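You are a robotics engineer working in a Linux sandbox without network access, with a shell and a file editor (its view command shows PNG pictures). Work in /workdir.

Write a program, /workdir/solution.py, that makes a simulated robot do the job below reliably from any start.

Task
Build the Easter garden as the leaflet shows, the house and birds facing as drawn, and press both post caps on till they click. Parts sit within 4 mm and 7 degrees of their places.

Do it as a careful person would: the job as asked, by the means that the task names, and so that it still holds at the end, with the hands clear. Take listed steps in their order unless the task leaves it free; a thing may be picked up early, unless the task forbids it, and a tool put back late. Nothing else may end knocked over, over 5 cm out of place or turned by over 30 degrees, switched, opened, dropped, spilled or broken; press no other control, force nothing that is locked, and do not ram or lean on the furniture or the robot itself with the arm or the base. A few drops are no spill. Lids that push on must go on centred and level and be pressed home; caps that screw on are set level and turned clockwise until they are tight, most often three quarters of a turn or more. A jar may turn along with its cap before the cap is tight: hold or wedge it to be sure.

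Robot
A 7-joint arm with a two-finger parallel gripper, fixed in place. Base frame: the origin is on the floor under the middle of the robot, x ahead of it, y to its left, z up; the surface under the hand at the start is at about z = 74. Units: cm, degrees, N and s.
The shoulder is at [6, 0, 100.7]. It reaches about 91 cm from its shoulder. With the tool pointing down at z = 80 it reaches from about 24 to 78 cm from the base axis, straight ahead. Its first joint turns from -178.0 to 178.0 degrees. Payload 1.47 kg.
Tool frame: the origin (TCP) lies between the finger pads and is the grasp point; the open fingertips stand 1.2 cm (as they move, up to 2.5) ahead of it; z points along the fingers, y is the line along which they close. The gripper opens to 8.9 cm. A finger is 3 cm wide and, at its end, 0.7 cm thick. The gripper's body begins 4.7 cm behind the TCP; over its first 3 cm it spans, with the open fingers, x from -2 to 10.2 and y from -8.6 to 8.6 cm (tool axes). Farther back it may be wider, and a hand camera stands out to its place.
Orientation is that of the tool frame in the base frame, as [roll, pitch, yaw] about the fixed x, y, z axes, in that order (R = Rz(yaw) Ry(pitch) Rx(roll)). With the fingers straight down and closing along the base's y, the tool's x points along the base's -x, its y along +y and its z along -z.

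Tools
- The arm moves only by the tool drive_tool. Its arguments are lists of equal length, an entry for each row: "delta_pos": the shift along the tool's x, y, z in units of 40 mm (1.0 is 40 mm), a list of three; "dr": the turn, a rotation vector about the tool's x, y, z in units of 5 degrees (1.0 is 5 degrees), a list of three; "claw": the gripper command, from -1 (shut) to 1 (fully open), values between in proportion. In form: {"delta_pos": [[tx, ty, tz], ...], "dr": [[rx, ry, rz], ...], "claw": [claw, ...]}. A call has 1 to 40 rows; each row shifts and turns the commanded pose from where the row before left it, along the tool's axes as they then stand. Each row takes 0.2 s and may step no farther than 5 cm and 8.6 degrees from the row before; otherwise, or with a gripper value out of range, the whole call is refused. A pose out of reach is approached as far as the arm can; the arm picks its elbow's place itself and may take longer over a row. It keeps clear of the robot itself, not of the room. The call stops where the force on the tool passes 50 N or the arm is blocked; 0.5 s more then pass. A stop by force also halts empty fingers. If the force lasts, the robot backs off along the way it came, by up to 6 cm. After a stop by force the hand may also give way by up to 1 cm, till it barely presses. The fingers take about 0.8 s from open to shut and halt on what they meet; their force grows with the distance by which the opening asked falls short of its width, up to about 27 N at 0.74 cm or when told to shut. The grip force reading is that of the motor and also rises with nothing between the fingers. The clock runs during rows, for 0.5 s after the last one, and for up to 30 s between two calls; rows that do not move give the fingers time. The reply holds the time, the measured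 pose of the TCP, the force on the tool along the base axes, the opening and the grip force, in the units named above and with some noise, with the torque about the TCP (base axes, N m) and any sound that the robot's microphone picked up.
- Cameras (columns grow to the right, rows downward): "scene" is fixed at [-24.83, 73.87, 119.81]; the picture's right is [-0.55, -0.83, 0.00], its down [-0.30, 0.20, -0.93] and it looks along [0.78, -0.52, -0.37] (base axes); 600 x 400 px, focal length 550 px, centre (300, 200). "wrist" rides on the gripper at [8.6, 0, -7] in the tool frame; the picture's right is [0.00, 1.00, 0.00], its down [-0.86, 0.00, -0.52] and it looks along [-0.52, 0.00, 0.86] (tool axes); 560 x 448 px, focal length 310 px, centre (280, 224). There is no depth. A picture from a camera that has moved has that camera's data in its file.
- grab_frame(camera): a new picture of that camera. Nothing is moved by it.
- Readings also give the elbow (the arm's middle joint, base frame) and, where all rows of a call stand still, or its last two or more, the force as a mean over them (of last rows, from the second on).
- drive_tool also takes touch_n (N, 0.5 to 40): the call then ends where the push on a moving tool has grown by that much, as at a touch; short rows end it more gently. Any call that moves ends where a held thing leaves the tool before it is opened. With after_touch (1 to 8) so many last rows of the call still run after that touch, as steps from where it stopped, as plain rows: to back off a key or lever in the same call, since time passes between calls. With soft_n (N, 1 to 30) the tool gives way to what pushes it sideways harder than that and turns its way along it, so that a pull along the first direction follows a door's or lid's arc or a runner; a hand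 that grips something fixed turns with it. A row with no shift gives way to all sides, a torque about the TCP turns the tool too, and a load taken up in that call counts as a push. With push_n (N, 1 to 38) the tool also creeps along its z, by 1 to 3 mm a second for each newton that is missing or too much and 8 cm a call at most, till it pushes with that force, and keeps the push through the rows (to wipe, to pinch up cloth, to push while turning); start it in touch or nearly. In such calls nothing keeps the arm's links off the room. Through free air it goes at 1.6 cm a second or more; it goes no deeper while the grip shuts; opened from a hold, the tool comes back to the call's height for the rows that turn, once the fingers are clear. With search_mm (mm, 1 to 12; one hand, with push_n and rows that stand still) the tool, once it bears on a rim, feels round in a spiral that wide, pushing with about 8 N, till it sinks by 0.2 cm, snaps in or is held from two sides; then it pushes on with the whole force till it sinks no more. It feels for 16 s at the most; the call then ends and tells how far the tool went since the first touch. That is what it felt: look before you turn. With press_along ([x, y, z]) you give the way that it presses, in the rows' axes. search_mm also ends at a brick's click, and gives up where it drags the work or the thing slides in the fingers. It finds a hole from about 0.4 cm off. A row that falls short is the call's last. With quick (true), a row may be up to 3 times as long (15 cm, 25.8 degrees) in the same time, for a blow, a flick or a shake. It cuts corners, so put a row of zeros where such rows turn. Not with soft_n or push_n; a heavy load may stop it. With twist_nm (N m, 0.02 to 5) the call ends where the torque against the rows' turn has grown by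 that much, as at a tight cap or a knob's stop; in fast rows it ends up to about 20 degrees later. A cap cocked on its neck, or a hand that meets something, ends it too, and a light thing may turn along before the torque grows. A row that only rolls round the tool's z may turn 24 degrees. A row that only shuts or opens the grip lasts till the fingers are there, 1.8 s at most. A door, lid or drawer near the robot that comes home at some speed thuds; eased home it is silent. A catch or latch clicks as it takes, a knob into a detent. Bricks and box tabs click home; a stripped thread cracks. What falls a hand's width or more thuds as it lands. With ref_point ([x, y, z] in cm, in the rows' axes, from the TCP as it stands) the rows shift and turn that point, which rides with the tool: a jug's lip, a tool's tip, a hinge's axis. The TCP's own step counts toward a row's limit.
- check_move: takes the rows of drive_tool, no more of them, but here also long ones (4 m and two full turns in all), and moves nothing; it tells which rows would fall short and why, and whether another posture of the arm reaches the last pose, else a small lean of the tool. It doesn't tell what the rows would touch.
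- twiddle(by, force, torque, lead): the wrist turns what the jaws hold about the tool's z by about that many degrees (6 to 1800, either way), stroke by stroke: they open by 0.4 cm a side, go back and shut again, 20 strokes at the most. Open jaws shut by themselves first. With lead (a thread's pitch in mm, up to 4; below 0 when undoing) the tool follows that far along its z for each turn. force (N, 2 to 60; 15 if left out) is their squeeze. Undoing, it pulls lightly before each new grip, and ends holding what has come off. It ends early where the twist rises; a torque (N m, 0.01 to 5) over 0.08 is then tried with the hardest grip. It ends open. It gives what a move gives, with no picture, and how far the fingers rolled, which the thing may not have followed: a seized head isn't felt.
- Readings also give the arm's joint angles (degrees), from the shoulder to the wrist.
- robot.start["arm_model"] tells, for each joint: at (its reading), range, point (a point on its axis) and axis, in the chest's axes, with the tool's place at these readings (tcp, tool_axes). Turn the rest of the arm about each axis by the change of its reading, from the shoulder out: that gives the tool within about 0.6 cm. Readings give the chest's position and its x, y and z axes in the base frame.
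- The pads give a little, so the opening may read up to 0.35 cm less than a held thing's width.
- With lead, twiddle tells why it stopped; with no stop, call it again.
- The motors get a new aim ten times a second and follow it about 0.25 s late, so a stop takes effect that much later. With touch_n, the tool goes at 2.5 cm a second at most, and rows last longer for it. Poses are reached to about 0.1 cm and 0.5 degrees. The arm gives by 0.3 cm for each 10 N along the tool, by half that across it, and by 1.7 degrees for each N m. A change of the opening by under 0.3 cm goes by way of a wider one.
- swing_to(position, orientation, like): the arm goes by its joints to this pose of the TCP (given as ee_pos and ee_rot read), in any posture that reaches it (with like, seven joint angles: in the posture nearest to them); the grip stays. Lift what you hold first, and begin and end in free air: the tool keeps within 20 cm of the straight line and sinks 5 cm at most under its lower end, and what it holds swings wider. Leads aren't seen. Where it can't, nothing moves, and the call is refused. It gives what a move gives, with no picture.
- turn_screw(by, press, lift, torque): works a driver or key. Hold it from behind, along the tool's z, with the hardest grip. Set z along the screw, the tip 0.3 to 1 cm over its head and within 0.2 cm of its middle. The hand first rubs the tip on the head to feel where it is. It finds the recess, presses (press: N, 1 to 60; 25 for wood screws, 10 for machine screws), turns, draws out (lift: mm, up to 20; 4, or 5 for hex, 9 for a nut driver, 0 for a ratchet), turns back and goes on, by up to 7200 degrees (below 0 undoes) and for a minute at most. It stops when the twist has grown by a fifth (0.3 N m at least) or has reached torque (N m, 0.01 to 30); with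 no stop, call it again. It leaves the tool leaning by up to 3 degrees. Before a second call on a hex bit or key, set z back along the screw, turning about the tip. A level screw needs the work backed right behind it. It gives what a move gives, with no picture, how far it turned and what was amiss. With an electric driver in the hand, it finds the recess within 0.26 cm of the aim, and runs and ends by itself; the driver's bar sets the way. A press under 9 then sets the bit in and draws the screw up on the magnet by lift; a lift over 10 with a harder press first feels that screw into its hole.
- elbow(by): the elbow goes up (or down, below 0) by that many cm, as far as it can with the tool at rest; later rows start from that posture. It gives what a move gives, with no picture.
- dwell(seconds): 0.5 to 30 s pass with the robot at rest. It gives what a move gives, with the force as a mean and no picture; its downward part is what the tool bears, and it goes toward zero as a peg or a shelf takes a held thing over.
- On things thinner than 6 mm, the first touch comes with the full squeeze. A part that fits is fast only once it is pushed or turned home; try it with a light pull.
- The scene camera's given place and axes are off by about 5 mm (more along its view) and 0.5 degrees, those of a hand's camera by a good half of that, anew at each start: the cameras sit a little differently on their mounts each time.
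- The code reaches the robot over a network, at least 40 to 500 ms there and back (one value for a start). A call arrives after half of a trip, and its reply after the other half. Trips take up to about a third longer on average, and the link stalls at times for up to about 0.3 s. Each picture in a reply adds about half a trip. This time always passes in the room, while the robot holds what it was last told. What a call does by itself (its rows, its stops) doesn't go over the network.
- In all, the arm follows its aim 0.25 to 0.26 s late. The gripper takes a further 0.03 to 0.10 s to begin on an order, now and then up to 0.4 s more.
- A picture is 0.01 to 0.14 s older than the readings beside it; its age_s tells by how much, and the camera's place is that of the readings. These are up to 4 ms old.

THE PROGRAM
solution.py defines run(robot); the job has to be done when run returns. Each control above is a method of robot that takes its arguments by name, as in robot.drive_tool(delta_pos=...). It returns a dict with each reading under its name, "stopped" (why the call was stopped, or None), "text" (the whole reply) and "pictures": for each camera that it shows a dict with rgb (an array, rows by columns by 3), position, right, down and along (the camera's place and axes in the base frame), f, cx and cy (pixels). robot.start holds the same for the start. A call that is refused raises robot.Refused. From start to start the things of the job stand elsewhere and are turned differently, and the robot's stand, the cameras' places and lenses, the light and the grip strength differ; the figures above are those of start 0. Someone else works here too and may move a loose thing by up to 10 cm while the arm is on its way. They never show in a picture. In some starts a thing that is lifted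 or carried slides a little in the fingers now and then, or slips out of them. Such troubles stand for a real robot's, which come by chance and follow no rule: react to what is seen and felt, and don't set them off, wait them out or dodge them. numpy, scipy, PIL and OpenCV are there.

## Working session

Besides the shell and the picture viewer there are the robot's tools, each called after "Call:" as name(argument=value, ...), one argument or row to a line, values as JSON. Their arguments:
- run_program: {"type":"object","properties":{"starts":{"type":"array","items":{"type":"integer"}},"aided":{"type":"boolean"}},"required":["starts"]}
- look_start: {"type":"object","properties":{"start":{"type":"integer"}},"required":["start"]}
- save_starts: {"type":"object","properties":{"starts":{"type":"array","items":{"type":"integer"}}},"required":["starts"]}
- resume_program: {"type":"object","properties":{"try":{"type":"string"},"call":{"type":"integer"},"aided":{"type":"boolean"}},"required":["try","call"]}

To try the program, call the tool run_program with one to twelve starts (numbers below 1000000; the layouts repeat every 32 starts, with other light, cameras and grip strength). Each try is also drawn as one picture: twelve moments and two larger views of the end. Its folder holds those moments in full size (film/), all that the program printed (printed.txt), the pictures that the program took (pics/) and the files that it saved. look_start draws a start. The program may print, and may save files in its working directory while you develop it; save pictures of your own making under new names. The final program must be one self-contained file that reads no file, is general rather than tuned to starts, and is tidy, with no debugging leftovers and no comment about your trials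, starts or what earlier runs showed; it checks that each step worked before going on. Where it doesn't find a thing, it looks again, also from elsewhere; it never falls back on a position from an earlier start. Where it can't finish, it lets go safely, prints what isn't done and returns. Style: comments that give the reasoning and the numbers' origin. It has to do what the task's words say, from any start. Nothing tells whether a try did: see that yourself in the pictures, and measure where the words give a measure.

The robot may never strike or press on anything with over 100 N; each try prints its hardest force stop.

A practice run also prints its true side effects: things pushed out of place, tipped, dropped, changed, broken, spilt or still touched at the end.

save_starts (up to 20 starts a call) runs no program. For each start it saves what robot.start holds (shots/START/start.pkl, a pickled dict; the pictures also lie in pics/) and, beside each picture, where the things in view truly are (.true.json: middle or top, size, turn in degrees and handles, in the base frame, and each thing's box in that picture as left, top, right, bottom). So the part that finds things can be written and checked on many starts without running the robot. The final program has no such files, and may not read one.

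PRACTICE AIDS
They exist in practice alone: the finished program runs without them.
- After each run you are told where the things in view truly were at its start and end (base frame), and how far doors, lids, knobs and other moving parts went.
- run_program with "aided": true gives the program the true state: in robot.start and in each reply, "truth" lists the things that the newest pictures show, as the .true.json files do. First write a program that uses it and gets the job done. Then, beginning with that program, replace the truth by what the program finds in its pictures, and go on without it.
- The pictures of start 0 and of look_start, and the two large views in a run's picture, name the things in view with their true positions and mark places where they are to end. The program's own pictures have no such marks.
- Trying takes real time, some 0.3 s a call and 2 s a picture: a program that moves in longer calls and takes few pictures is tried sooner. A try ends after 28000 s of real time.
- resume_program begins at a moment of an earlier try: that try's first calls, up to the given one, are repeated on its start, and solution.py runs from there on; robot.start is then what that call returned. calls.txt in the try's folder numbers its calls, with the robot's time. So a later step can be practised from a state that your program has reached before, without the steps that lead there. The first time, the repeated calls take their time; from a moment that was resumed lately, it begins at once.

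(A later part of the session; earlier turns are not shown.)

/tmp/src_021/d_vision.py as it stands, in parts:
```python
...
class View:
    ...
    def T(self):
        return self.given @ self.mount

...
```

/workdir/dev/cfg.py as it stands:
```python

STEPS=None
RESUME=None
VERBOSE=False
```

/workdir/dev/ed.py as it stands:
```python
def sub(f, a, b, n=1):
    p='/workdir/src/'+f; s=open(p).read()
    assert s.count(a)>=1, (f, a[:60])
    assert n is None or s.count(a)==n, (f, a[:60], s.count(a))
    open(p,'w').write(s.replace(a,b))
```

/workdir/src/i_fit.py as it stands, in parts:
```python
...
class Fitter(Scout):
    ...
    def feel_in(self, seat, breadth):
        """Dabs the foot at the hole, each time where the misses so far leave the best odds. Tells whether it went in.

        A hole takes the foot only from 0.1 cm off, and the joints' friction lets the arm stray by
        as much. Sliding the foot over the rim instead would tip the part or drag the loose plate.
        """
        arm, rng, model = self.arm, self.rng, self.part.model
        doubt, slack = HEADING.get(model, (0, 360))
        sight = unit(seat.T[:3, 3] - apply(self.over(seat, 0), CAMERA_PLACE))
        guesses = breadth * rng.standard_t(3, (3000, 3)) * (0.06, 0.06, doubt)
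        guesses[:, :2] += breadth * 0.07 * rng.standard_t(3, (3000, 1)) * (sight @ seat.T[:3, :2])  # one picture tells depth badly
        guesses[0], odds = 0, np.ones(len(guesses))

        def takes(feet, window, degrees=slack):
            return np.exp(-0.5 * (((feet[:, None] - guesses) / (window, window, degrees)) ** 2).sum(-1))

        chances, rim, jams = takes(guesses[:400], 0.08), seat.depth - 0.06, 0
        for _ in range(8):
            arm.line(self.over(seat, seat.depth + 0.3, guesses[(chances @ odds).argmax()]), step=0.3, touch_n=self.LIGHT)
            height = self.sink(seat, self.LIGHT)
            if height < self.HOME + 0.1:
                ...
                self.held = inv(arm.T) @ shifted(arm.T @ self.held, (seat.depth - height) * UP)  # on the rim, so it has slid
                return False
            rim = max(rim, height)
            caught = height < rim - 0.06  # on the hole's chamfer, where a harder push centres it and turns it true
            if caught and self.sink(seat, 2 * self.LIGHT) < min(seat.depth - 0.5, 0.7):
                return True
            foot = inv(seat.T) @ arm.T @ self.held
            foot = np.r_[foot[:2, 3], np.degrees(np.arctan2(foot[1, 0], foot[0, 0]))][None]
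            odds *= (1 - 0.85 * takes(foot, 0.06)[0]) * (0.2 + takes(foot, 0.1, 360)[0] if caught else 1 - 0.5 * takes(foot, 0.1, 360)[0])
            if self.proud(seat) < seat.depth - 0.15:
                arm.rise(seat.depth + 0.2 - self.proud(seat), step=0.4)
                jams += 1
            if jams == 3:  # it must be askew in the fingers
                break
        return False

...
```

```bash
cd /workdir/dev; cat > /tmp/e6.py <<'E'
from ed import sub
sub('i_fit.py','''        guesses = breadth * rng.standard_t(3, (3000, 3)) * (0.06, 0.06, doubt)
        guesses[:, :2] += breadth * 0.07 * rng.standard_t(3, (3000, 1)) * (sight @ seat.T[:3, :2])  # one picture tells depth badly
        guesses[0], odds = 0, np.ones(len(guesses))
''','''        # Guesses at the picture's error. It tells distance worst, and an error of that kind shows in the touches' height.
        errors = rng.standard_t(3, (4000, 3)) * (0.06, 0.06, 0.05) + 0.1 * rng.standard_t(3, (4000, 1)) * (sight @ seat.T[:3, :3])
        guesses, lifts = breadth * np.c_[errors[:, :2], doubt * rng.standard_t(3, len(errors))], breadth * errors[:, 2]
        guesses[0], odds = 0, np.ones(len(guesses))
''')
sub('i_fit.py','''            odds *= (1 - 0.85 * takes(foot, 0.06)[0]) * (0.2 + takes(foot, 0.1, 360)[0] if caught else 1 - 0.5 * takes(foot, 0.1, 360)[0])
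''','''            expected = seat.depth + lifts - 0.12 * takes(foot, 0.1, 360)[0]  # the chamfers are 0.12 cm deep
            odds *= (1 - 0.85 * takes(foot, 0.06)[0]) / (1 + ((height - expected) / 0.05) ** 2)
''')
E
PYTHONPATH=. python3 /tmp/e6.py; cd ..; awk '/==== 12 roof move 0/,/==== 12 roof move 1/' runs/021_start11/log.txt | cut -c1-200; awk '/==== 17 chick move 0/,/==== 17 chick move 4/' runs/021_start16/log.txt | grep -vE "^\[.*\] +\. (4|2|3.5)? ?F.*\| +\| $" | cut -c1-200
```

```text
[ 362   649] work_on ==== 12 roof move 0
[ 368   657]   identify -> roof [41.06  3.34  1.26] tilt 6 yaw -56 sup 0.89 paint 2.7 area 86.2 merit 465.8
[ 368   658]   plan -> to plate [-9.16 15.18  6.6 ] tilt 0 yaw 0 cost 0.4 risk 0.3 w 4.80 open 5.6 lean 5/3 cam [-0.6  0.8 -0. ] [-1.  -0.  -0.1] tcp [-0.08  0.    2.6 ]
[ 371   663]     last_look -> [ 0.   -0.    0.01]
[ 377   668]     SETBACK in pick the fingers didn't get it
[ 377   668]   SETBACK in work_on the fingers didn't get it
[ 377   668] work_on ==== 12 roof move 1
[ 593  1053] work_on ==== 17 chick move 0
[ 604  1064]   identify -> chick [27.43 29.13  0.83] tilt 104 yaw -169 sup 0.91 paint 2.4 area 31.4 merit 160.1
[ 604  1072]   plan -> NONE
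[ 604  1077]   plan_aside -> to mat [1.67 1.06 2.07] tilt 106 yaw -123 cost 18.8 risk 1.2 w 2.90 open 3.9 lean 0/24 cam [-0.4  0.9 -0. ] [-1.   0.1 -0.1] tcp [1.21 1.37 1.82]
[ 608  1084]     last_look -> [ 0.01 -0.   -0.  ]
[ 612  1087]   pick -> gap 2.68 of 2.9 off [-0.01 -0.    0.02]
[ 618  1096]   regard -> True foot moved [0.04 0.06 0.12] turn(tool) [-0.4  2.4 -0.6] spin -0.5
[ 621  1100]   . 2 F [0.3, -1.0, 0.9] gap 2.68  | row 9: TOUCH | 
[ 625  1105] work_on ==== 17 chick move 1
[ 632  1115]   identify -> chick [-0.98  1.03  1.47] tilt 103 yaw -124 sup 0.94 paint 2.1 area 32.5 merit 158.9
[ 632  1124]   plan -> to holders [32.   5.5  0.2] tilt 0 yaw 0 cost 29.3 risk 12.2 w 2.90 open 3.8 lean 62/44 cam [ 0.5 -0.2  0.8] [ 0.7 -0.  -0.7] tcp [ 2.45 -0.05  3.01]
[ 636  1130]     last_look -> [-0. -0. -0.]
[ 640  1135]   pick -> gap 2.26 of 2.9 off [0.02 0.   0.01]
[ 646  1144]     track -> holders True [0.03 0.35] -0.51
[ 646  1144]   regard -> True foot moved [0.35 0.13 0.53] turn(tool) [-2.9 -2.5  2.3] spin 0.4
[ 646  1144]   replan now
[ 649  1148]       track -> holders True [-0.05 -0.22] 0.35
[ 649  1148]     regard -> True foot moved [-0.17 -0.49  0.14] turn(tool) [ 7.5 -4.4 -7.5] spin 0.9
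[ 652  1156]       . 10.0 F [0.9, -0.3, 0.6] gap 0.01 foot [-0.11 -0.18  0.25] 0.1 | row 5: the held thing left the tool | 
[ 653  1157]       SETBACK in sink it slipped out of the fingers
[ 653  1157]     SETBACK in insert it slipped out of the fingers
[ 653  1157]   SETBACK in work_on it slipped out of the fingers
[ 653  1157] work_on ==== 17 chick move 2
[ 653  1157]   search chick
[ 661  1165]     identify -> chick [27.16  9.54  1.21] tilt 96 yaw 68 sup 0.94 paint 2.6 area 31.8 merit 171.5
[ 667  1174]   identify -> chick [27.18  9.57  1.25] tilt 97 yaw 70 sup 0.97 paint 2.4 area 32.3 merit 172.4
[ 667  1187]   plan -> NONE
[ 667  1191]   plan_aside -> to mat [17.74  0.34  0.76] tilt 52 yaw 145 cost 16.6 risk 3.9 w 2.90 open 3.7 lean 20/25 cam [ 0.9 -0.3  0.3] [ 0.7  0.6 -0.4] tcp [-0.58 -1.65  1.77]
[ 670  1197]     last_look -> [-0.01 -0.    0.  ]
[ 674  1200]   pick -> gap 2.7 of 2.9 off [0.01 0.   0.05]
[ 680  1207]   regard -> True foot moved [ 0.08  0.07 -0.2 ] turn(tool) [2.3 6.2 1.5] spin -2.6
[ 680  1207]   replan now
[ 683  1213]   . 2 F [0.3, 0.2, -0.4] gap 2.67 foot [-14.26  -5.18   0.33] 144.8 | row 11: TOUCH | 
[ 687  1216] work_on ==== 17 chick move 3
[ 694  1226]   identify -> chick [14.89 -1.97  1.26] tilt 98 yaw 129 sup 0.90 paint 2.3 area 31.5 merit 156.2
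[ 694  1237]   plan -> to holders [33.8 14.   0.2] tilt 0 yaw 90 cost 15.8 risk 5.5 w 2.90 open 3.8 lean 60/38 cam [0.4 0.3 0.9] [ 0.8 -0.1 -0.6] tcp [-0.22 -1.62  3.65]
[ 698  1246]     last_look -> [-0.01  0.   -0.01]
[ 702  1251]   pick -> gap 2.68 of 2.9 off [-0.03  0.    0.08]
[ 708  1259]     track -> holders True [-0.02 -0.09] 0.12
[ 708  1259]   regard -> True foot moved [ 0.04  0.07 -0.04] turn(tool) [-5.2  2.3 -4.9] spin 7.0
[ 708  1259]   replan now
[ 711  1264]     regard -> True foot moved [ 0.03  0.   -0.04] turn(tool) [0.2 1.4 0.2] spin -0.3
[ 713  1269]       . 3.5 F [0.2, -0.8, 1.6] gap 2.68 foot [-0.01 -0.07  0.98] -0.3 | row 16: TOUCH | 
[ 715  1277]       . 10.0 F [-0.9, -0.4, 1.4] gap 2.68 foot [ 0.   -0.11  0.33] -0.2 | row 9: TOUCH | 
[ 716  1280]       . 10.0 F [-0.1, 0.0, 2.1] gap 2.68 foot [-0.05 -0.11  0.34] 0.2 | row 7: TOUCH | 
[ 716  1280]     sink -> aim [ 0. -0.] -0.0 hover [-0.07  0.02  1.47] end [-0.05 -0.11  0.34] 0.2 F [-0.1  0.   2.1]
[ 717  1282]       . 2.5 F [1.4, -0.6, 0.8] gap 2.68 foot [-0.04 -0.11  0.34] 0.1 | row 5: TOUCH | 
[ 718  1283]     held_sideways -> True
[ 719  1287]       . 7.0 F [1.0, 0.3, 1.4] gap 2.68 foot [-0.05 -0.1   0.34] 0.1 | row 8: TOUCH | 
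[ 719  1287]     sink -> HARD aim [-0.05 -0.11] 0.2 hover [-0.05 -0.1   0.34] end [-0.05 -0.1   0.34] 0.1 F [1.  0.3 1.4]
[ 723  1290] work_on ==== 17 chick move 4
```

```bash
cd /workdir && ls && wc -l src/*.py && cat dev/mk.sh dev/build.sh && diff -r /tmp/src_021 src
```

```text
__pycache__
dev
pics
runs
shots
solution.py
src
start0
v
   152 src/a_geom.py
   184 src/b_kit.py
    72 src/c_kin.py
   176 src/d_vision.py
   366 src/e_find.py
   112 src/e_world.py
    78 src/f_arm.py
   326 src/g_plan.py
   215 src/h_scout.py
   258 src/i_fit.py
   308 src/j_job.py
  2247 total
#!/bin/bash
# mk.sh [STEPS] [RESUME] [VERBOSE] [extra.py]
cd /workdir; printf '\nSTEPS=%s\nRESUME=%s\nVERBOSE=%s\n' "${1:-None}" "${2:-None}" "${3:-False}" > dev/cfg.py
cat src/*.py dev/cfg.py dev/hooks.py $4 > solution.py; python3 -m py_compile solution.py
#!/bin/bash
cd /workdir; cat src/*.py "$@" > solution.py; python3 -m py_compile solution.py
diff -r /tmp/src_021/f_arm.py src/f_arm.py
27,29c27,38
<         self.read(self.robot.swing_to(position=T[:3, 3].tolist(), like=q.tolist(),
<                                       orientation=Rotation.from_matrix(T[:3, :3]).as_euler("xyz", degrees=True).tolist()))
<         self.aim = self.T if self.stopped else T
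---
>         """Goes by the joints to T in the posture q. A wide turn that the robot refuses is made in halves."""
>         orientation = Rotation.from_matrix(T[:3, :3]).as_euler("xyz", degrees=True)
>         try:
>             self.read(self.robot.swing_to(position=T[:3, 3].tolist(), orientation=orientation.tolist(), like=q.tolist()))
>             self.aim = self.T if self.stopped else T
>         except self.robot.Refused:
>             if np.abs(q - self.q).max() < 40:
>                 raise
>             half = (self.q + q) / 2
>             self.swing(self.kinematics.forward(half)[0][0], half)
>             if not self.stopped:
>                 self.swing(T, q)
diff -r /tmp/src_021/i_fit.py src/i_fit.py
9c9
< HEADING = {RAIL: (0.3, 0.5), HEN: (2, 5), CHICK: (3, 5), EGG: (3, 5)}
---
> HEADING = {RAIL: (0.3, 0.5), HEN: (2, 5), CHICK: (3, 5), EGG: (5, 5)}
155,156c155,157
<         guesses = breadth * rng.standard_t(3, (3000, 3)) * (0.06, 0.06, doubt)
<         guesses[:, :2] += breadth * 0.07 * rng.standard_t(3, (3000, 1)) * (sight @ seat.T[:3, :2])  # one picture tells depth badly
---
>         # Guesses at the picture's error. It tells distance worst, and an error of that kind shows in the touches' height.
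>         errors = rng.standard_t(3, (4000, 3)) * (0.06, 0.06, 0.05) + 0.1 * rng.standard_t(3, (4000, 1)) * (sight @ seat.T[:3, :3])
>         guesses, lifts = breadth * np.c_[errors[:, :2], doubt * rng.standard_t(3, len(errors))], breadth * errors[:, 2]
177c178,179
<             odds *= (1 - 0.85 * takes(foot, 0.06)[0]) * (0.2 + takes(foot, 0.1, 360)[0] if caught else 1 - 0.5 * takes(foot, 0.1, 360)[0])
---
>             expected = seat.depth + lifts - 0.12 * takes(foot, 0.1, 360)[0]  # the chamfers are 0.12 cm deep
>             odds *= (1 - 0.85 * takes(foot, 0.06)[0]) / (1 + ((height - expected) / 0.05) ** 2)
```

```bash
cd /workdir && dev/mk.sh && sed -n 1,258p src/i_fit.py
```

```text
# ---------------------------------------------------------------------------------------------
# Picking up, setting in and pressing home
# ---------------------------------------------------------------------------------------------

# How far a held part's heading may be off, and how far off it still goes in (degrees). The rail's
# ends and a peg's corners have 0.1 cm to spare; flat pads square the other parts well enough.
HEADING = {RAIL: (0.3, 0.5), HEN: (2, 5), CHICK: (3, 5), EGG: (5, 5)}


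class Fitter(Scout):
    """Carries out single moves, checking each stage by touch and by eye."""

    LIGHT = 3.5  # N; enough for a hole's chamfer to lead the foot in, too little to tip the part in the fingers
    FIRM = 10.0  # N; once the hole holds the foot
    HOME = 0.2  # cm that a part may stand proud, half of what the task allows

    def pick(self, part, move, views):
        arm, relief = self.arm, self.world.relief()
        self.open_to(move.opening, relief)
        self.travel(approach_to(part.T @ move.tool), relief)
        self.last_look(part, views)
        tool = part.T @ move.tool
        arm.line(along_tool(tool, -3.0), step=1.0, touch_n=4)
        if not arm.stopped:
            arm.line(tool, step=0.5, touch_n=4)
        if np.linalg.norm(arm.T[:3, 3] - tool[:3, 3]) < 0.35:
            arm.set_gap(0)
            # The pads give by up to 0.35 cm; in a rough pinch the part may turn a narrower side to them.
            if (0.25 if move.rough else move.width - 0.45) < arm.gap < move.width + 0.25:
                # The fingers have centred the part; along the pads it is where they found it.
                self.held = self.gripped = pose(apply(inv(arm.T), tool[:3, 3]) * [1, 0, 1]) @ inv(move.tool)
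                self.part, self.lay, self.grip = part, part.T, arm.gap
                part.T, part.carrier, part.fetched = None, None, move.seat.carrier is self.world.mat
                arm.rise(1.5, step=0.4)
                return self.check_grip()
            arm.set_gap(max(move.opening, arm.gap + 0.5))
        part.carrier = None
        part.shunned.append(tool)
        self.withdraw()
        raise Setback("the fingers didn't get it")

    def last_look(self, part, views):
        """Someone may have moved the part while the arm was on its way."""
        world, model, view = self.world, part.model, self.arm.look()
        if part.carrier:
            self.track(part.carrier, [view])
        others = world.screens(part)
        guesses = [part.T]
        if part.carrier and model is not RAIL:  # the holders' wide holes let a part lean
            guesses += [part.T @ pose(R=turn(axis, a)) for axis in (X_AXIS, Y_AXIS) for a in (3, -3)]
        fits = [fit(model, T, [view], near(T, model.middle, (0.2, 0.2, 0.02), (1, 1, 3)), others=others) for T in guesses]
        T, support = max(fits, key=lambda f: f[1] + 0.1 * (f is fits[0]))
        shift, turned = differ(model, T, part.T)
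        if support < 0.5 or shift > (0.4 if part.carrier else 0.2) or turned > 8:
            part.carrier = None
            raise Setback("it isn't where it was")
        part.T = fit(model, part.T, views + [view], near(part.T, model.middle, 0.1, 1), (1.5,), others)[0] if views else T

    def check_grip(self):
        if self.arm.gap < 0.5 * self.grip:
            self.part.lost_at = np.r_[self.arm.T[:2, 3], self.world.kit[2, 3] + 1]
            self.part.fetched, self.part = False, None
            raise Setback("it slipped out of the fingers")

    def withdraw(self):
        self.arm.line(along_tool(self.arm.aim, -3.0), step=0.75)
        self.arm.rise(3)

    def regard(self, carrier, felt=False):
        """One picture tells how the part sits in the fingers, and where the carrier below it is."""
        self.check_grip()
        view = self.arm.look()
        self.held = in_fingers(self.part.model, self.held, self.gripped, view, self.world.screens(), felt, self.rng)
        return carrier is self.world.mat or self.track(carrier, [view])

    def place(self, move):
        """Takes the held part to one of the move's seats and lets go of it there. Gives that seat."""
        arm, world = self.arm, self.world
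        if move.rough:  # how it hangs isn't known, so it gets 2 cm more room and is set down by touch alone
            relief = world.relief()
            self.travel(shifted(raised(relief, move.seat.T @ move.tool, self.load()), 2 * UP), relief, 2)
            self.set_down(move.seat)
            self.let_go(move.opening, move.seat.carrier)
            return move.seat
        for _ in range(4):
            relief = world.relief()
            self.travel(raised(relief, move.seat.T @ inv(self.held), self.load()), relief)
            if not self.regard(move.seat.carrier):
                if move.seat.carrier is not world.plate:
                    raise Setback("the holder doesn't show")
                self.refind_plate()
                continue
            if np.abs(apply(move.tool @ self.held, self.part.model.corners) - self.part.model.corners).max() > 0.3:
                move = self.replan(move, relief)
            above = raised(relief, move.seat.T @ inv(self.held), self.load())
            if turn_size(above[:3, :3], arm.aim[:3, :3]) < 25 and np.linalg.norm(above[:2, 3] - arm.aim[:2, 3]) < 4:
                arm.line(above)
                if (self.insert if move.seat.depth else self.set_down)(move.seat):
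                    self.let_go(move.opening, move.seat.carrier)
                    return move.seat
        raise Setback("it doesn't come to rest over its place")

    def replan(self, move, relief):
        """With the part as it really sits in the fingers, another of the seats may suit the hand better."""
        now = (self.arm.T @ self.held)[:3, :3]
        nearby = [Seat(s.carrier, s.on_carrier, s.depth, s.cost + turn_size(s.T[:3, :3], now) / 30) for s in move.seats]
        move = plan_move(Grasps([inv(self.held)], [move.width], [move.opening], [0.0]), None, nearby, relief, self.router)
        if move is None:
            raise Setback("it sits too badly in the fingers")
        return move

    def over(self, seat, height, off=(0, 0, 0)):
        """The tool's pose with the part so high over its seat, and off by (x, y, degrees) in the seat's frame."""
        return shifted(seat.T @ pose((*off[:2], 0), turn(UP, off[2])) @ inv(self.held), height * UP)

    def proud(self, seat):
        return (self.arm.T @ self.held)[2, 3] - seat.T[2, 3]

    def set_down(self, seat):
        self.arm.line(self.over(seat, 0.7), step=0.5, touch_n=4)
        if not self.arm.stopped:
            self.arm.line(self.over(seat, -0.8), step=0.1, touch_n=2)
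        self.check_grip()
        return True

    def insert(self, seat):
        """From straight above, gets the part into its seat, with a new look and a wider search each time round.

        Gives False if the part has turned so far in the fingers that the hand's room must be checked anew.
        """
        arm = self.arm
        for breadth in (1, 1.5, 2.5):
            arm.line(self.over(seat, seat.depth + 1.2), step=0.5, touch_n=4)  # so high, foot and hole show apart
            if arm.stopped:
                arm.rise(1.0)
            self.regard(seat.carrier, felt=breadth > 1)
            if turn_size(self.over(seat, 0)[:3, :3], arm.aim[:3, :3]) > 12:
                return False
            if self.feel_in(seat, breadth):
                return True
        arm.rise(1.5)
        raise Setback("it didn't go in")

    def feel_in(self, seat, breadth):
        """Dabs the foot at the hole, each time where the misses so far leave the best odds. Tells whether it went in.

        A hole takes the foot only from 0.1 cm off, and the joints' friction lets the arm stray by
        as much. Sliding the foot over the rim instead would tip the part or drag the loose plate.
        """
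        arm, rng, model = self.arm, self.rng, self.part.model
        doubt, slack = HEADING.get(model, (0, 360))
        sight = unit(seat.T[:3, 3] - apply(self.over(seat, 0), CAMERA_PLACE))
        # Guesses at the picture's error. It tells distance worst, and an error of that kind shows in the touches' height.
        errors = rng.standard_t(3, (4000, 3)) * (0.06, 0.06, 0.05) + 0.1 * rng.standard_t(3, (4000, 1)) * (sight @ seat.T[:3, :3])
        guesses, lifts = breadth * np.c_[errors[:, :2], doubt * rng.standard_t(3, len(errors))], breadth * errors[:, 2]
        guesses[0], odds = 0, np.ones(len(guesses))

        def takes(feet, window, degrees=slack):
            return np.exp(-0.5 * (((feet[:, None] - guesses) / (window, window, degrees)) ** 2).sum(-1))

        chances, rim, jams = takes(guesses[:400], 0.08), seat.depth - 0.06, 0
        for _ in range(8):
            arm.line(self.over(seat, seat.depth + 0.3, guesses[(chances @ odds).argmax()]), step=0.3, touch_n=self.LIGHT)
            height = self.sink(seat, self.LIGHT)
            if height < self.HOME + 0.1:
                return True
            if model is not RAIL and abs(height - seat.depth) > 0.22 and (height > seat.depth or not self.held_sideways()):
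                self.held = inv(arm.T) @ shifted(arm.T @ self.held, (seat.depth - height) * UP)  # on the rim, so it has slid
                return False
            rim = max(rim, height)
            caught = height < rim - 0.06  # on the hole's chamfer, where a harder push centres it and turns it true
            if caught and self.sink(seat, 2 * self.LIGHT) < min(seat.depth - 0.5, 0.7):
                return True
            foot = inv(seat.T) @ arm.T @ self.held
            foot = np.r_[foot[:2, 3], np.degrees(np.arctan2(foot[1, 0], foot[0, 0]))][None]
            expected = seat.depth + lifts - 0.12 * takes(foot, 0.1, 360)[0]  # the chamfers are 0.12 cm deep
            odds *= (1 - 0.85 * takes(foot, 0.06)[0]) / (1 + ((height - expected) / 0.05) ** 2)
            if self.proud(seat) < seat.depth - 0.15:
                arm.rise(seat.depth + 0.2 - self.proud(seat), step=0.4)
                jams += 1
            if jams == 3:  # it must be askew in the fingers
                break
        return False

    def sink(self, seat, force):
        """Lowers the part as long as it gains ground. Gives how proud it then stands.

        The arm stops 0.25 s late and takes 30 N a cm, so at 0.2 cm a second it overshoots by 1.5 N.
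        A touch also takes the strain out of the arm, so that the next push starts better centred.
        """
        arm, before = self.arm, min(seat.depth, self.proud(seat))
        arm.rise(before - 0.6 - self.proud(seat), step=0.04, touch_n=force)
        while self.HOME < self.proud(seat) < before - 0.03:
            before = self.proud(seat)
            if arm.stopped and before > 0.6:
                arm.rise(-0.5, step=0.04, touch_n=force)
            else:
                arm.rise(-before - 0.5, step=0.1, touch_n=self.FIRM if before < 0.6 else force)
        self.check_grip()
        return self.proud(seat)

    def held_sideways(self):
        """Whether a hole holds the foot: along the fingers' closing line the part can't give way in them."""
        arm, start = self.arm, self.arm.aim
        arm.line(start @ pose((0, 0.35, 0)), step=0.04, touch_n=2.5)
        held = bool(arm.stopped)
        arm.line(start)
        return held

    def let_go(self, opening, carrier):
        arm, part = self.arm, self.part
        arm.line(arm.T)  # takes the load off, so that nothing springs when the fingers open
        part.T, part.carrier = arm.T @ self.held, None if carrier is self.world.mat else carrier
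        self.part = None
        arm.set_gap(opening)
        self.withdraw()

    def standing(self, part, seat, views):
        """How high the views show the part over its seat; None if it doesn't stand there."""
        model, others = part.model, self.world.screens(part)
        self.track(seat.carrier, views)
        guesses = [shifted(seat.T, height * UP) for height in np.arange(0, seat.depth, 0.45)]
        fits = [fit(model, T, views, near(T, (0, 0, 0), (0.04, 0.04, 0.2), 2), others=others) for T in guesses]
        T, support = max(fits, key=lambda f: f[1] - 0.1 * abs(f[0][2, 3] - seat.T[2, 3]))
        height = T[2, 3] - seat.T[2, 3]
        shift, turned = differ(model, T, shifted(seat.T, height * UP))
        if support < 0.55 or shift > 0.3 or turned > 5.5:
            return None
        part.T = T
        return height

    def faces_right(self, part, seat):
        """A peg fits its hole in several ways; of these the seat's must suit a close look best."""
        views = self.views_of(apply(seat.T, part.model.corners), (20, 25), 3, 45, [part])
        evidences, others = [Evidence(view, self.world, [part]) for view in views], self.world.screens(part)
        best = max((Sighting(part.model, seat.T @ pose(R=turn(UP, a)), evidences, others) for a in (0, 90, 180, 270)), key=lambda s: s.merit)
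        return turn_size(best.T[:3, :3], seat.T[:3, :3]) < 45

    def press(self, part, force):
        """Presses on the top of a part with the shut fingers."""
        arm, relief = self.arm, self.world.relief()
        points = apply(part.T, part.model.points)
        top = points[points[:, 2] > points[:, 2].max() - 0.1]
        top = np.r_[top[:, :2].mean(0), top[:, 2].max()]
        down = [self.world.plate.T[:3, :3] @ turn(UP, a) @ turn(X_AXIS, 180) for a in range(0, 360, 15)]
        tools = np.array([pose(top + (fingertip(0) + 0.3) * UP, R) for R in down])
        q, good = self.router.postures(relief, tools)
        free = room(relief, tools, 0.0)
        cost = np.where(good & (free >= 0), cramp(free) + strain_of(q) + np.abs(q - arm.q).max(1) / 180, np.inf)
        if not np.isfinite(cost.min()):
            raise Setback("there is no room to press it")
        tool = tools[cost.argmin()]
        self.open_to(0.0, relief)
        self.travel(tool, relief)
        arm.rise(-1.5 - force * Arm.GIVE[2], step=0.15, touch_n=force)
        arm.line(shifted(tool, 5 * UP))
```

```bash
cd /workdir && cat src/f_arm.py src/c_kin.py
```

```text
# ---------------------------------------------------------------------------------------------
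# Moving the arm
# ---------------------------------------------------------------------------------------------

class Arm:
    """The robot's controls in terms of poses. Rows add to the commanded pose, so that is kept as `aim`."""

    WIDEST = 8.88
    GIVE = np.array([0.015, 0.015, 0.03])  # cm per N across and along the tool

    def __init__(self, robot):
        self.robot, self.kinematics = robot, Kinematics(robot.start)
        self.clicks = 0  # heard so far
        self.read(robot.start)
        self.aim, self.asked_gap, self.mount = self.T, self.gap, np.eye(4)
        self.camera = inv(self.T) @ camera_pose(robot.start["pictures"]["wrist"])

    def read(self, reply):
        self.T = pose(reply["ee_pos"], Rotation.from_euler("xyz", reply["ee_rot"], degrees=True).as_matrix())
        self.q, self.force = np.array(reply["joint angles"], float), np.array(reply["force"], float)
        self.gap, self.stopped = reply["finger_gap"], reply["stopped"]
        self.clicks += bool(re.search("heard:.*(snap|click)", reply["text"]))

    def swing(self, T, q):
        """Goes by the joints to T in the posture q. A wide turn that the robot refuses is made in halves."""
        orientation = Rotation.from_matrix(T[:3, :3]).as_euler("xyz", degrees=True)
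        try:
            self.read(self.robot.swing_to(position=T[:3, 3].tolist(), orientation=orientation.tolist(), like=q.tolist()))
            self.aim = self.T if self.stopped else T
        except self.robot.Refused:
            if np.abs(q - self.q).max() < 40:
                raise
            half = (self.q + q) / 2
            self.swing(self.kinematics.forward(half)[0][0], half)
            if not self.stopped:
                self.swing(T, q)

    def drive(self, shifts, turns, **options):
        """Rows in cm and degrees."""
        claw = float(np.clip(2 * self.asked_gap / self.WIDEST - 1, -1, 1))
        self.read(self.robot.drive_tool(delta_pos=(np.array(shifts) / 4).tolist(), dr=(np.array(turns) / 5).tolist(),
                                        claw=[claw] * len(shifts), **options))
        if self.stopped:
            load = self.force @ self.T[:3, :3] * (np.linalg.norm(self.force) > 3)
            self.aim = self.T @ pose(-self.GIVE * load)

    def line(self, T, step=1.5, **options):
        """Goes straight to T in rows of `step` cm (0.2 s each)."""
        move = inv(self.aim) @ T
        twist = Rotation.from_matrix(move[:3, :3]).as_rotvec()
        rows = int(np.clip(np.ceil(max(np.linalg.norm(move[:3, 3]) / step, np.degrees(np.linalg.norm(twist)) / 4)), 1, 40))
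        shifts = Rotation.from_rotvec(np.outer(np.arange(rows), -twist / rows)).apply(move[:3, 3] / rows)
        self.aim = T
        self.drive(shifts, [np.degrees(twist) / rows] * rows, **options)

    def rise(self, height, step=1.5, **options):
        self.line(shifted(self.aim, height * UP), step, **options)

    def set_gap(self, gap):
        self.asked_gap = min(gap, self.WIDEST)
        self.line(self.aim)

    def look(self):
        """The arm never quite rests, so the tool's pose is taken anew from the picture's."""
        picture = self.robot.grab_frame(camera="wrist")["pictures"]["wrist"]
        self.T = camera_pose(picture) @ inv(self.camera)
        return View(picture, self.mount, self.T, self.gap)

    def looking(self, target, along, distance, top, lift=0.0):
        """The tool's pose for the camera to look at the target, the picture's top toward `top`.

        `lift` (degrees) puts the target above the picture's middle, away from the fingers.
        """
        right = unit(np.cross(along, top))
        axes = np.array([right, np.cross(along, right), along]).T @ turn(X_AXIS, -lift)
        return pose(target - distance * along, axes) @ inv(self.camera)


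# ---------------------------------------------------------------------------------------------
# The arm's geometry
# ---------------------------------------------------------------------------------------------

class Kinematics:
    """Forward and inverse kinematics from the arm's own model, for many postures at once."""

    LIMIT_MARGIN = 10.0  # degrees kept free at each joint stop, for the short straight moves

    def __init__(self, start):
        model = start["arm_model"]
        chest = pose(start["chest position"], np.array(start["chest axes"], float).T)
        self.at = np.array(model["at"], float)
        self.low, self.high = (np.array(model["range"], float) + [self.LIMIT_MARGIN, -self.LIMIT_MARGIN]).T
        self.points = apply(chest, model["point"])
        self.axes = unit(model["axis"]) @ chest[:3, :3].T
        self.tool = pose(start["ee_pos"], Rotation.from_euler("xyz", start["ee_rot"], degrees=True).as_matrix())
        self.shoulder = self.points[1]
        self.skews = np.array([np.cross(np.eye(3), a) for a in self.axes])

    def forward(self, q):
        """The tool's poses, and a point on each joint's axis and that axis."""
        q = np.radians(np.atleast_2d(q) - self.at)
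        R, p = np.tile(np.eye(3), (len(q), 1, 1)), np.zeros((len(q), 3))
        points, axes = np.empty((2, len(q), 7, 3))
        for j, K in enumerate(self.skews):
            points[:, j], axes[:, j] = R @ self.points[j] + p, R @ self.axes[j]
            R = R @ (np.eye(3) + np.sin(q[:, j, None, None]) * K + (1 - np.cos(q[:, j, None, None])) * (K @ K))
            p = points[:, j] - R @ self.points[j]
        T = np.tile(np.eye(4), (len(q), 1, 1))
        T[:, :3, :3], T[:, :3, 3] = R @ self.tool[:3, :3], R @ self.tool[:3, 3] + p
        return T, points, axes

    def inverse(self, goals, seeds=None):
        """Postures for tool poses, and whether each is reached.

        Without seeds the search starts with the elbow up and keeps it there as far as the joint
        stops allow; with seeds it stays as near to them as it can, as the arm itself does.
        """
        goals = np.reshape(goals, (-1, 4, 4))
        if seeds is None:
            wrist = goals[:, :3, 3] - 15 * goals[:, :3, 2] - self.shoulder
            q = np.tile([0.0, 10, 0, 110, 0, 70, 0], (len(goals), 1))
            q[:, 0] = np.degrees(np.arctan2(wrist[:, 1], wrist[:, 0]))
            now = self.forward(q)[0]
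            x = (now[:, :3, :3].transpose(0, 2, 1) @ goals[:, :3, :2])
            q[:, 6] = np.degrees(np.arctan2(x[:, 1, 0] - x[:, 0, 1], x[:, 0, 0] + x[:, 1, 1]))
            low, high, rounds = self.low, self.high, 45
        else:
            q = np.array(np.broadcast_to(seeds, (len(goals), 7)), float)
            low, high, rounds = self.low - 0.6 * self.LIMIT_MARGIN, self.high + 0.6 * self.LIMIT_MARGIN, 15
        lever = 20.0  # cm that count as much as a radian
        for k in range(rounds + 1):
            q = np.clip(q, low, high)
            T, points, axes = self.forward(q)
            twist = Rotation.from_matrix(goals[:, :3, :3] @ T[:, :3, :3].transpose(0, 2, 1)).as_rotvec()
            error = np.c_[goals[:, :3, 3] - T[:, :3, 3], lever * twist]
            if k == rounds:
                return q, np.linalg.norm(error, axis=1) < 0.15
            J = np.concatenate([np.cross(axes, T[:, None, :3, 3] - points), lever * axes], 2)
            pull = np.zeros_like(q)
            if seeds is None and k < rounds - 12:
                pull[:, 2], pull[:, 4] = -0.3 * np.radians(q[:, 2]), -0.08 * np.radians(q[:, 4])
            free = np.ones_like(q)
            for _ in range(2):  # a joint that would pass its stop is left out, and the rest make up for it
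                Jf, pf = J * free[:, :, None], pull * free
                rest = error - (pf[:, :, None] * Jf).sum(1)
                step = pf + (Jf @ np.linalg.solve(Jf.transpose(0, 2, 1) @ Jf + 0.5 * np.eye(6), rest[:, :, None]))[..., 0]
                free = free * ~(((q <= low) & (step < 0)) | ((q >= high) & (step > 0)))
            q = q + np.degrees(step) / np.maximum(1, np.abs(step).max(1, keepdims=True) / 0.35)
```

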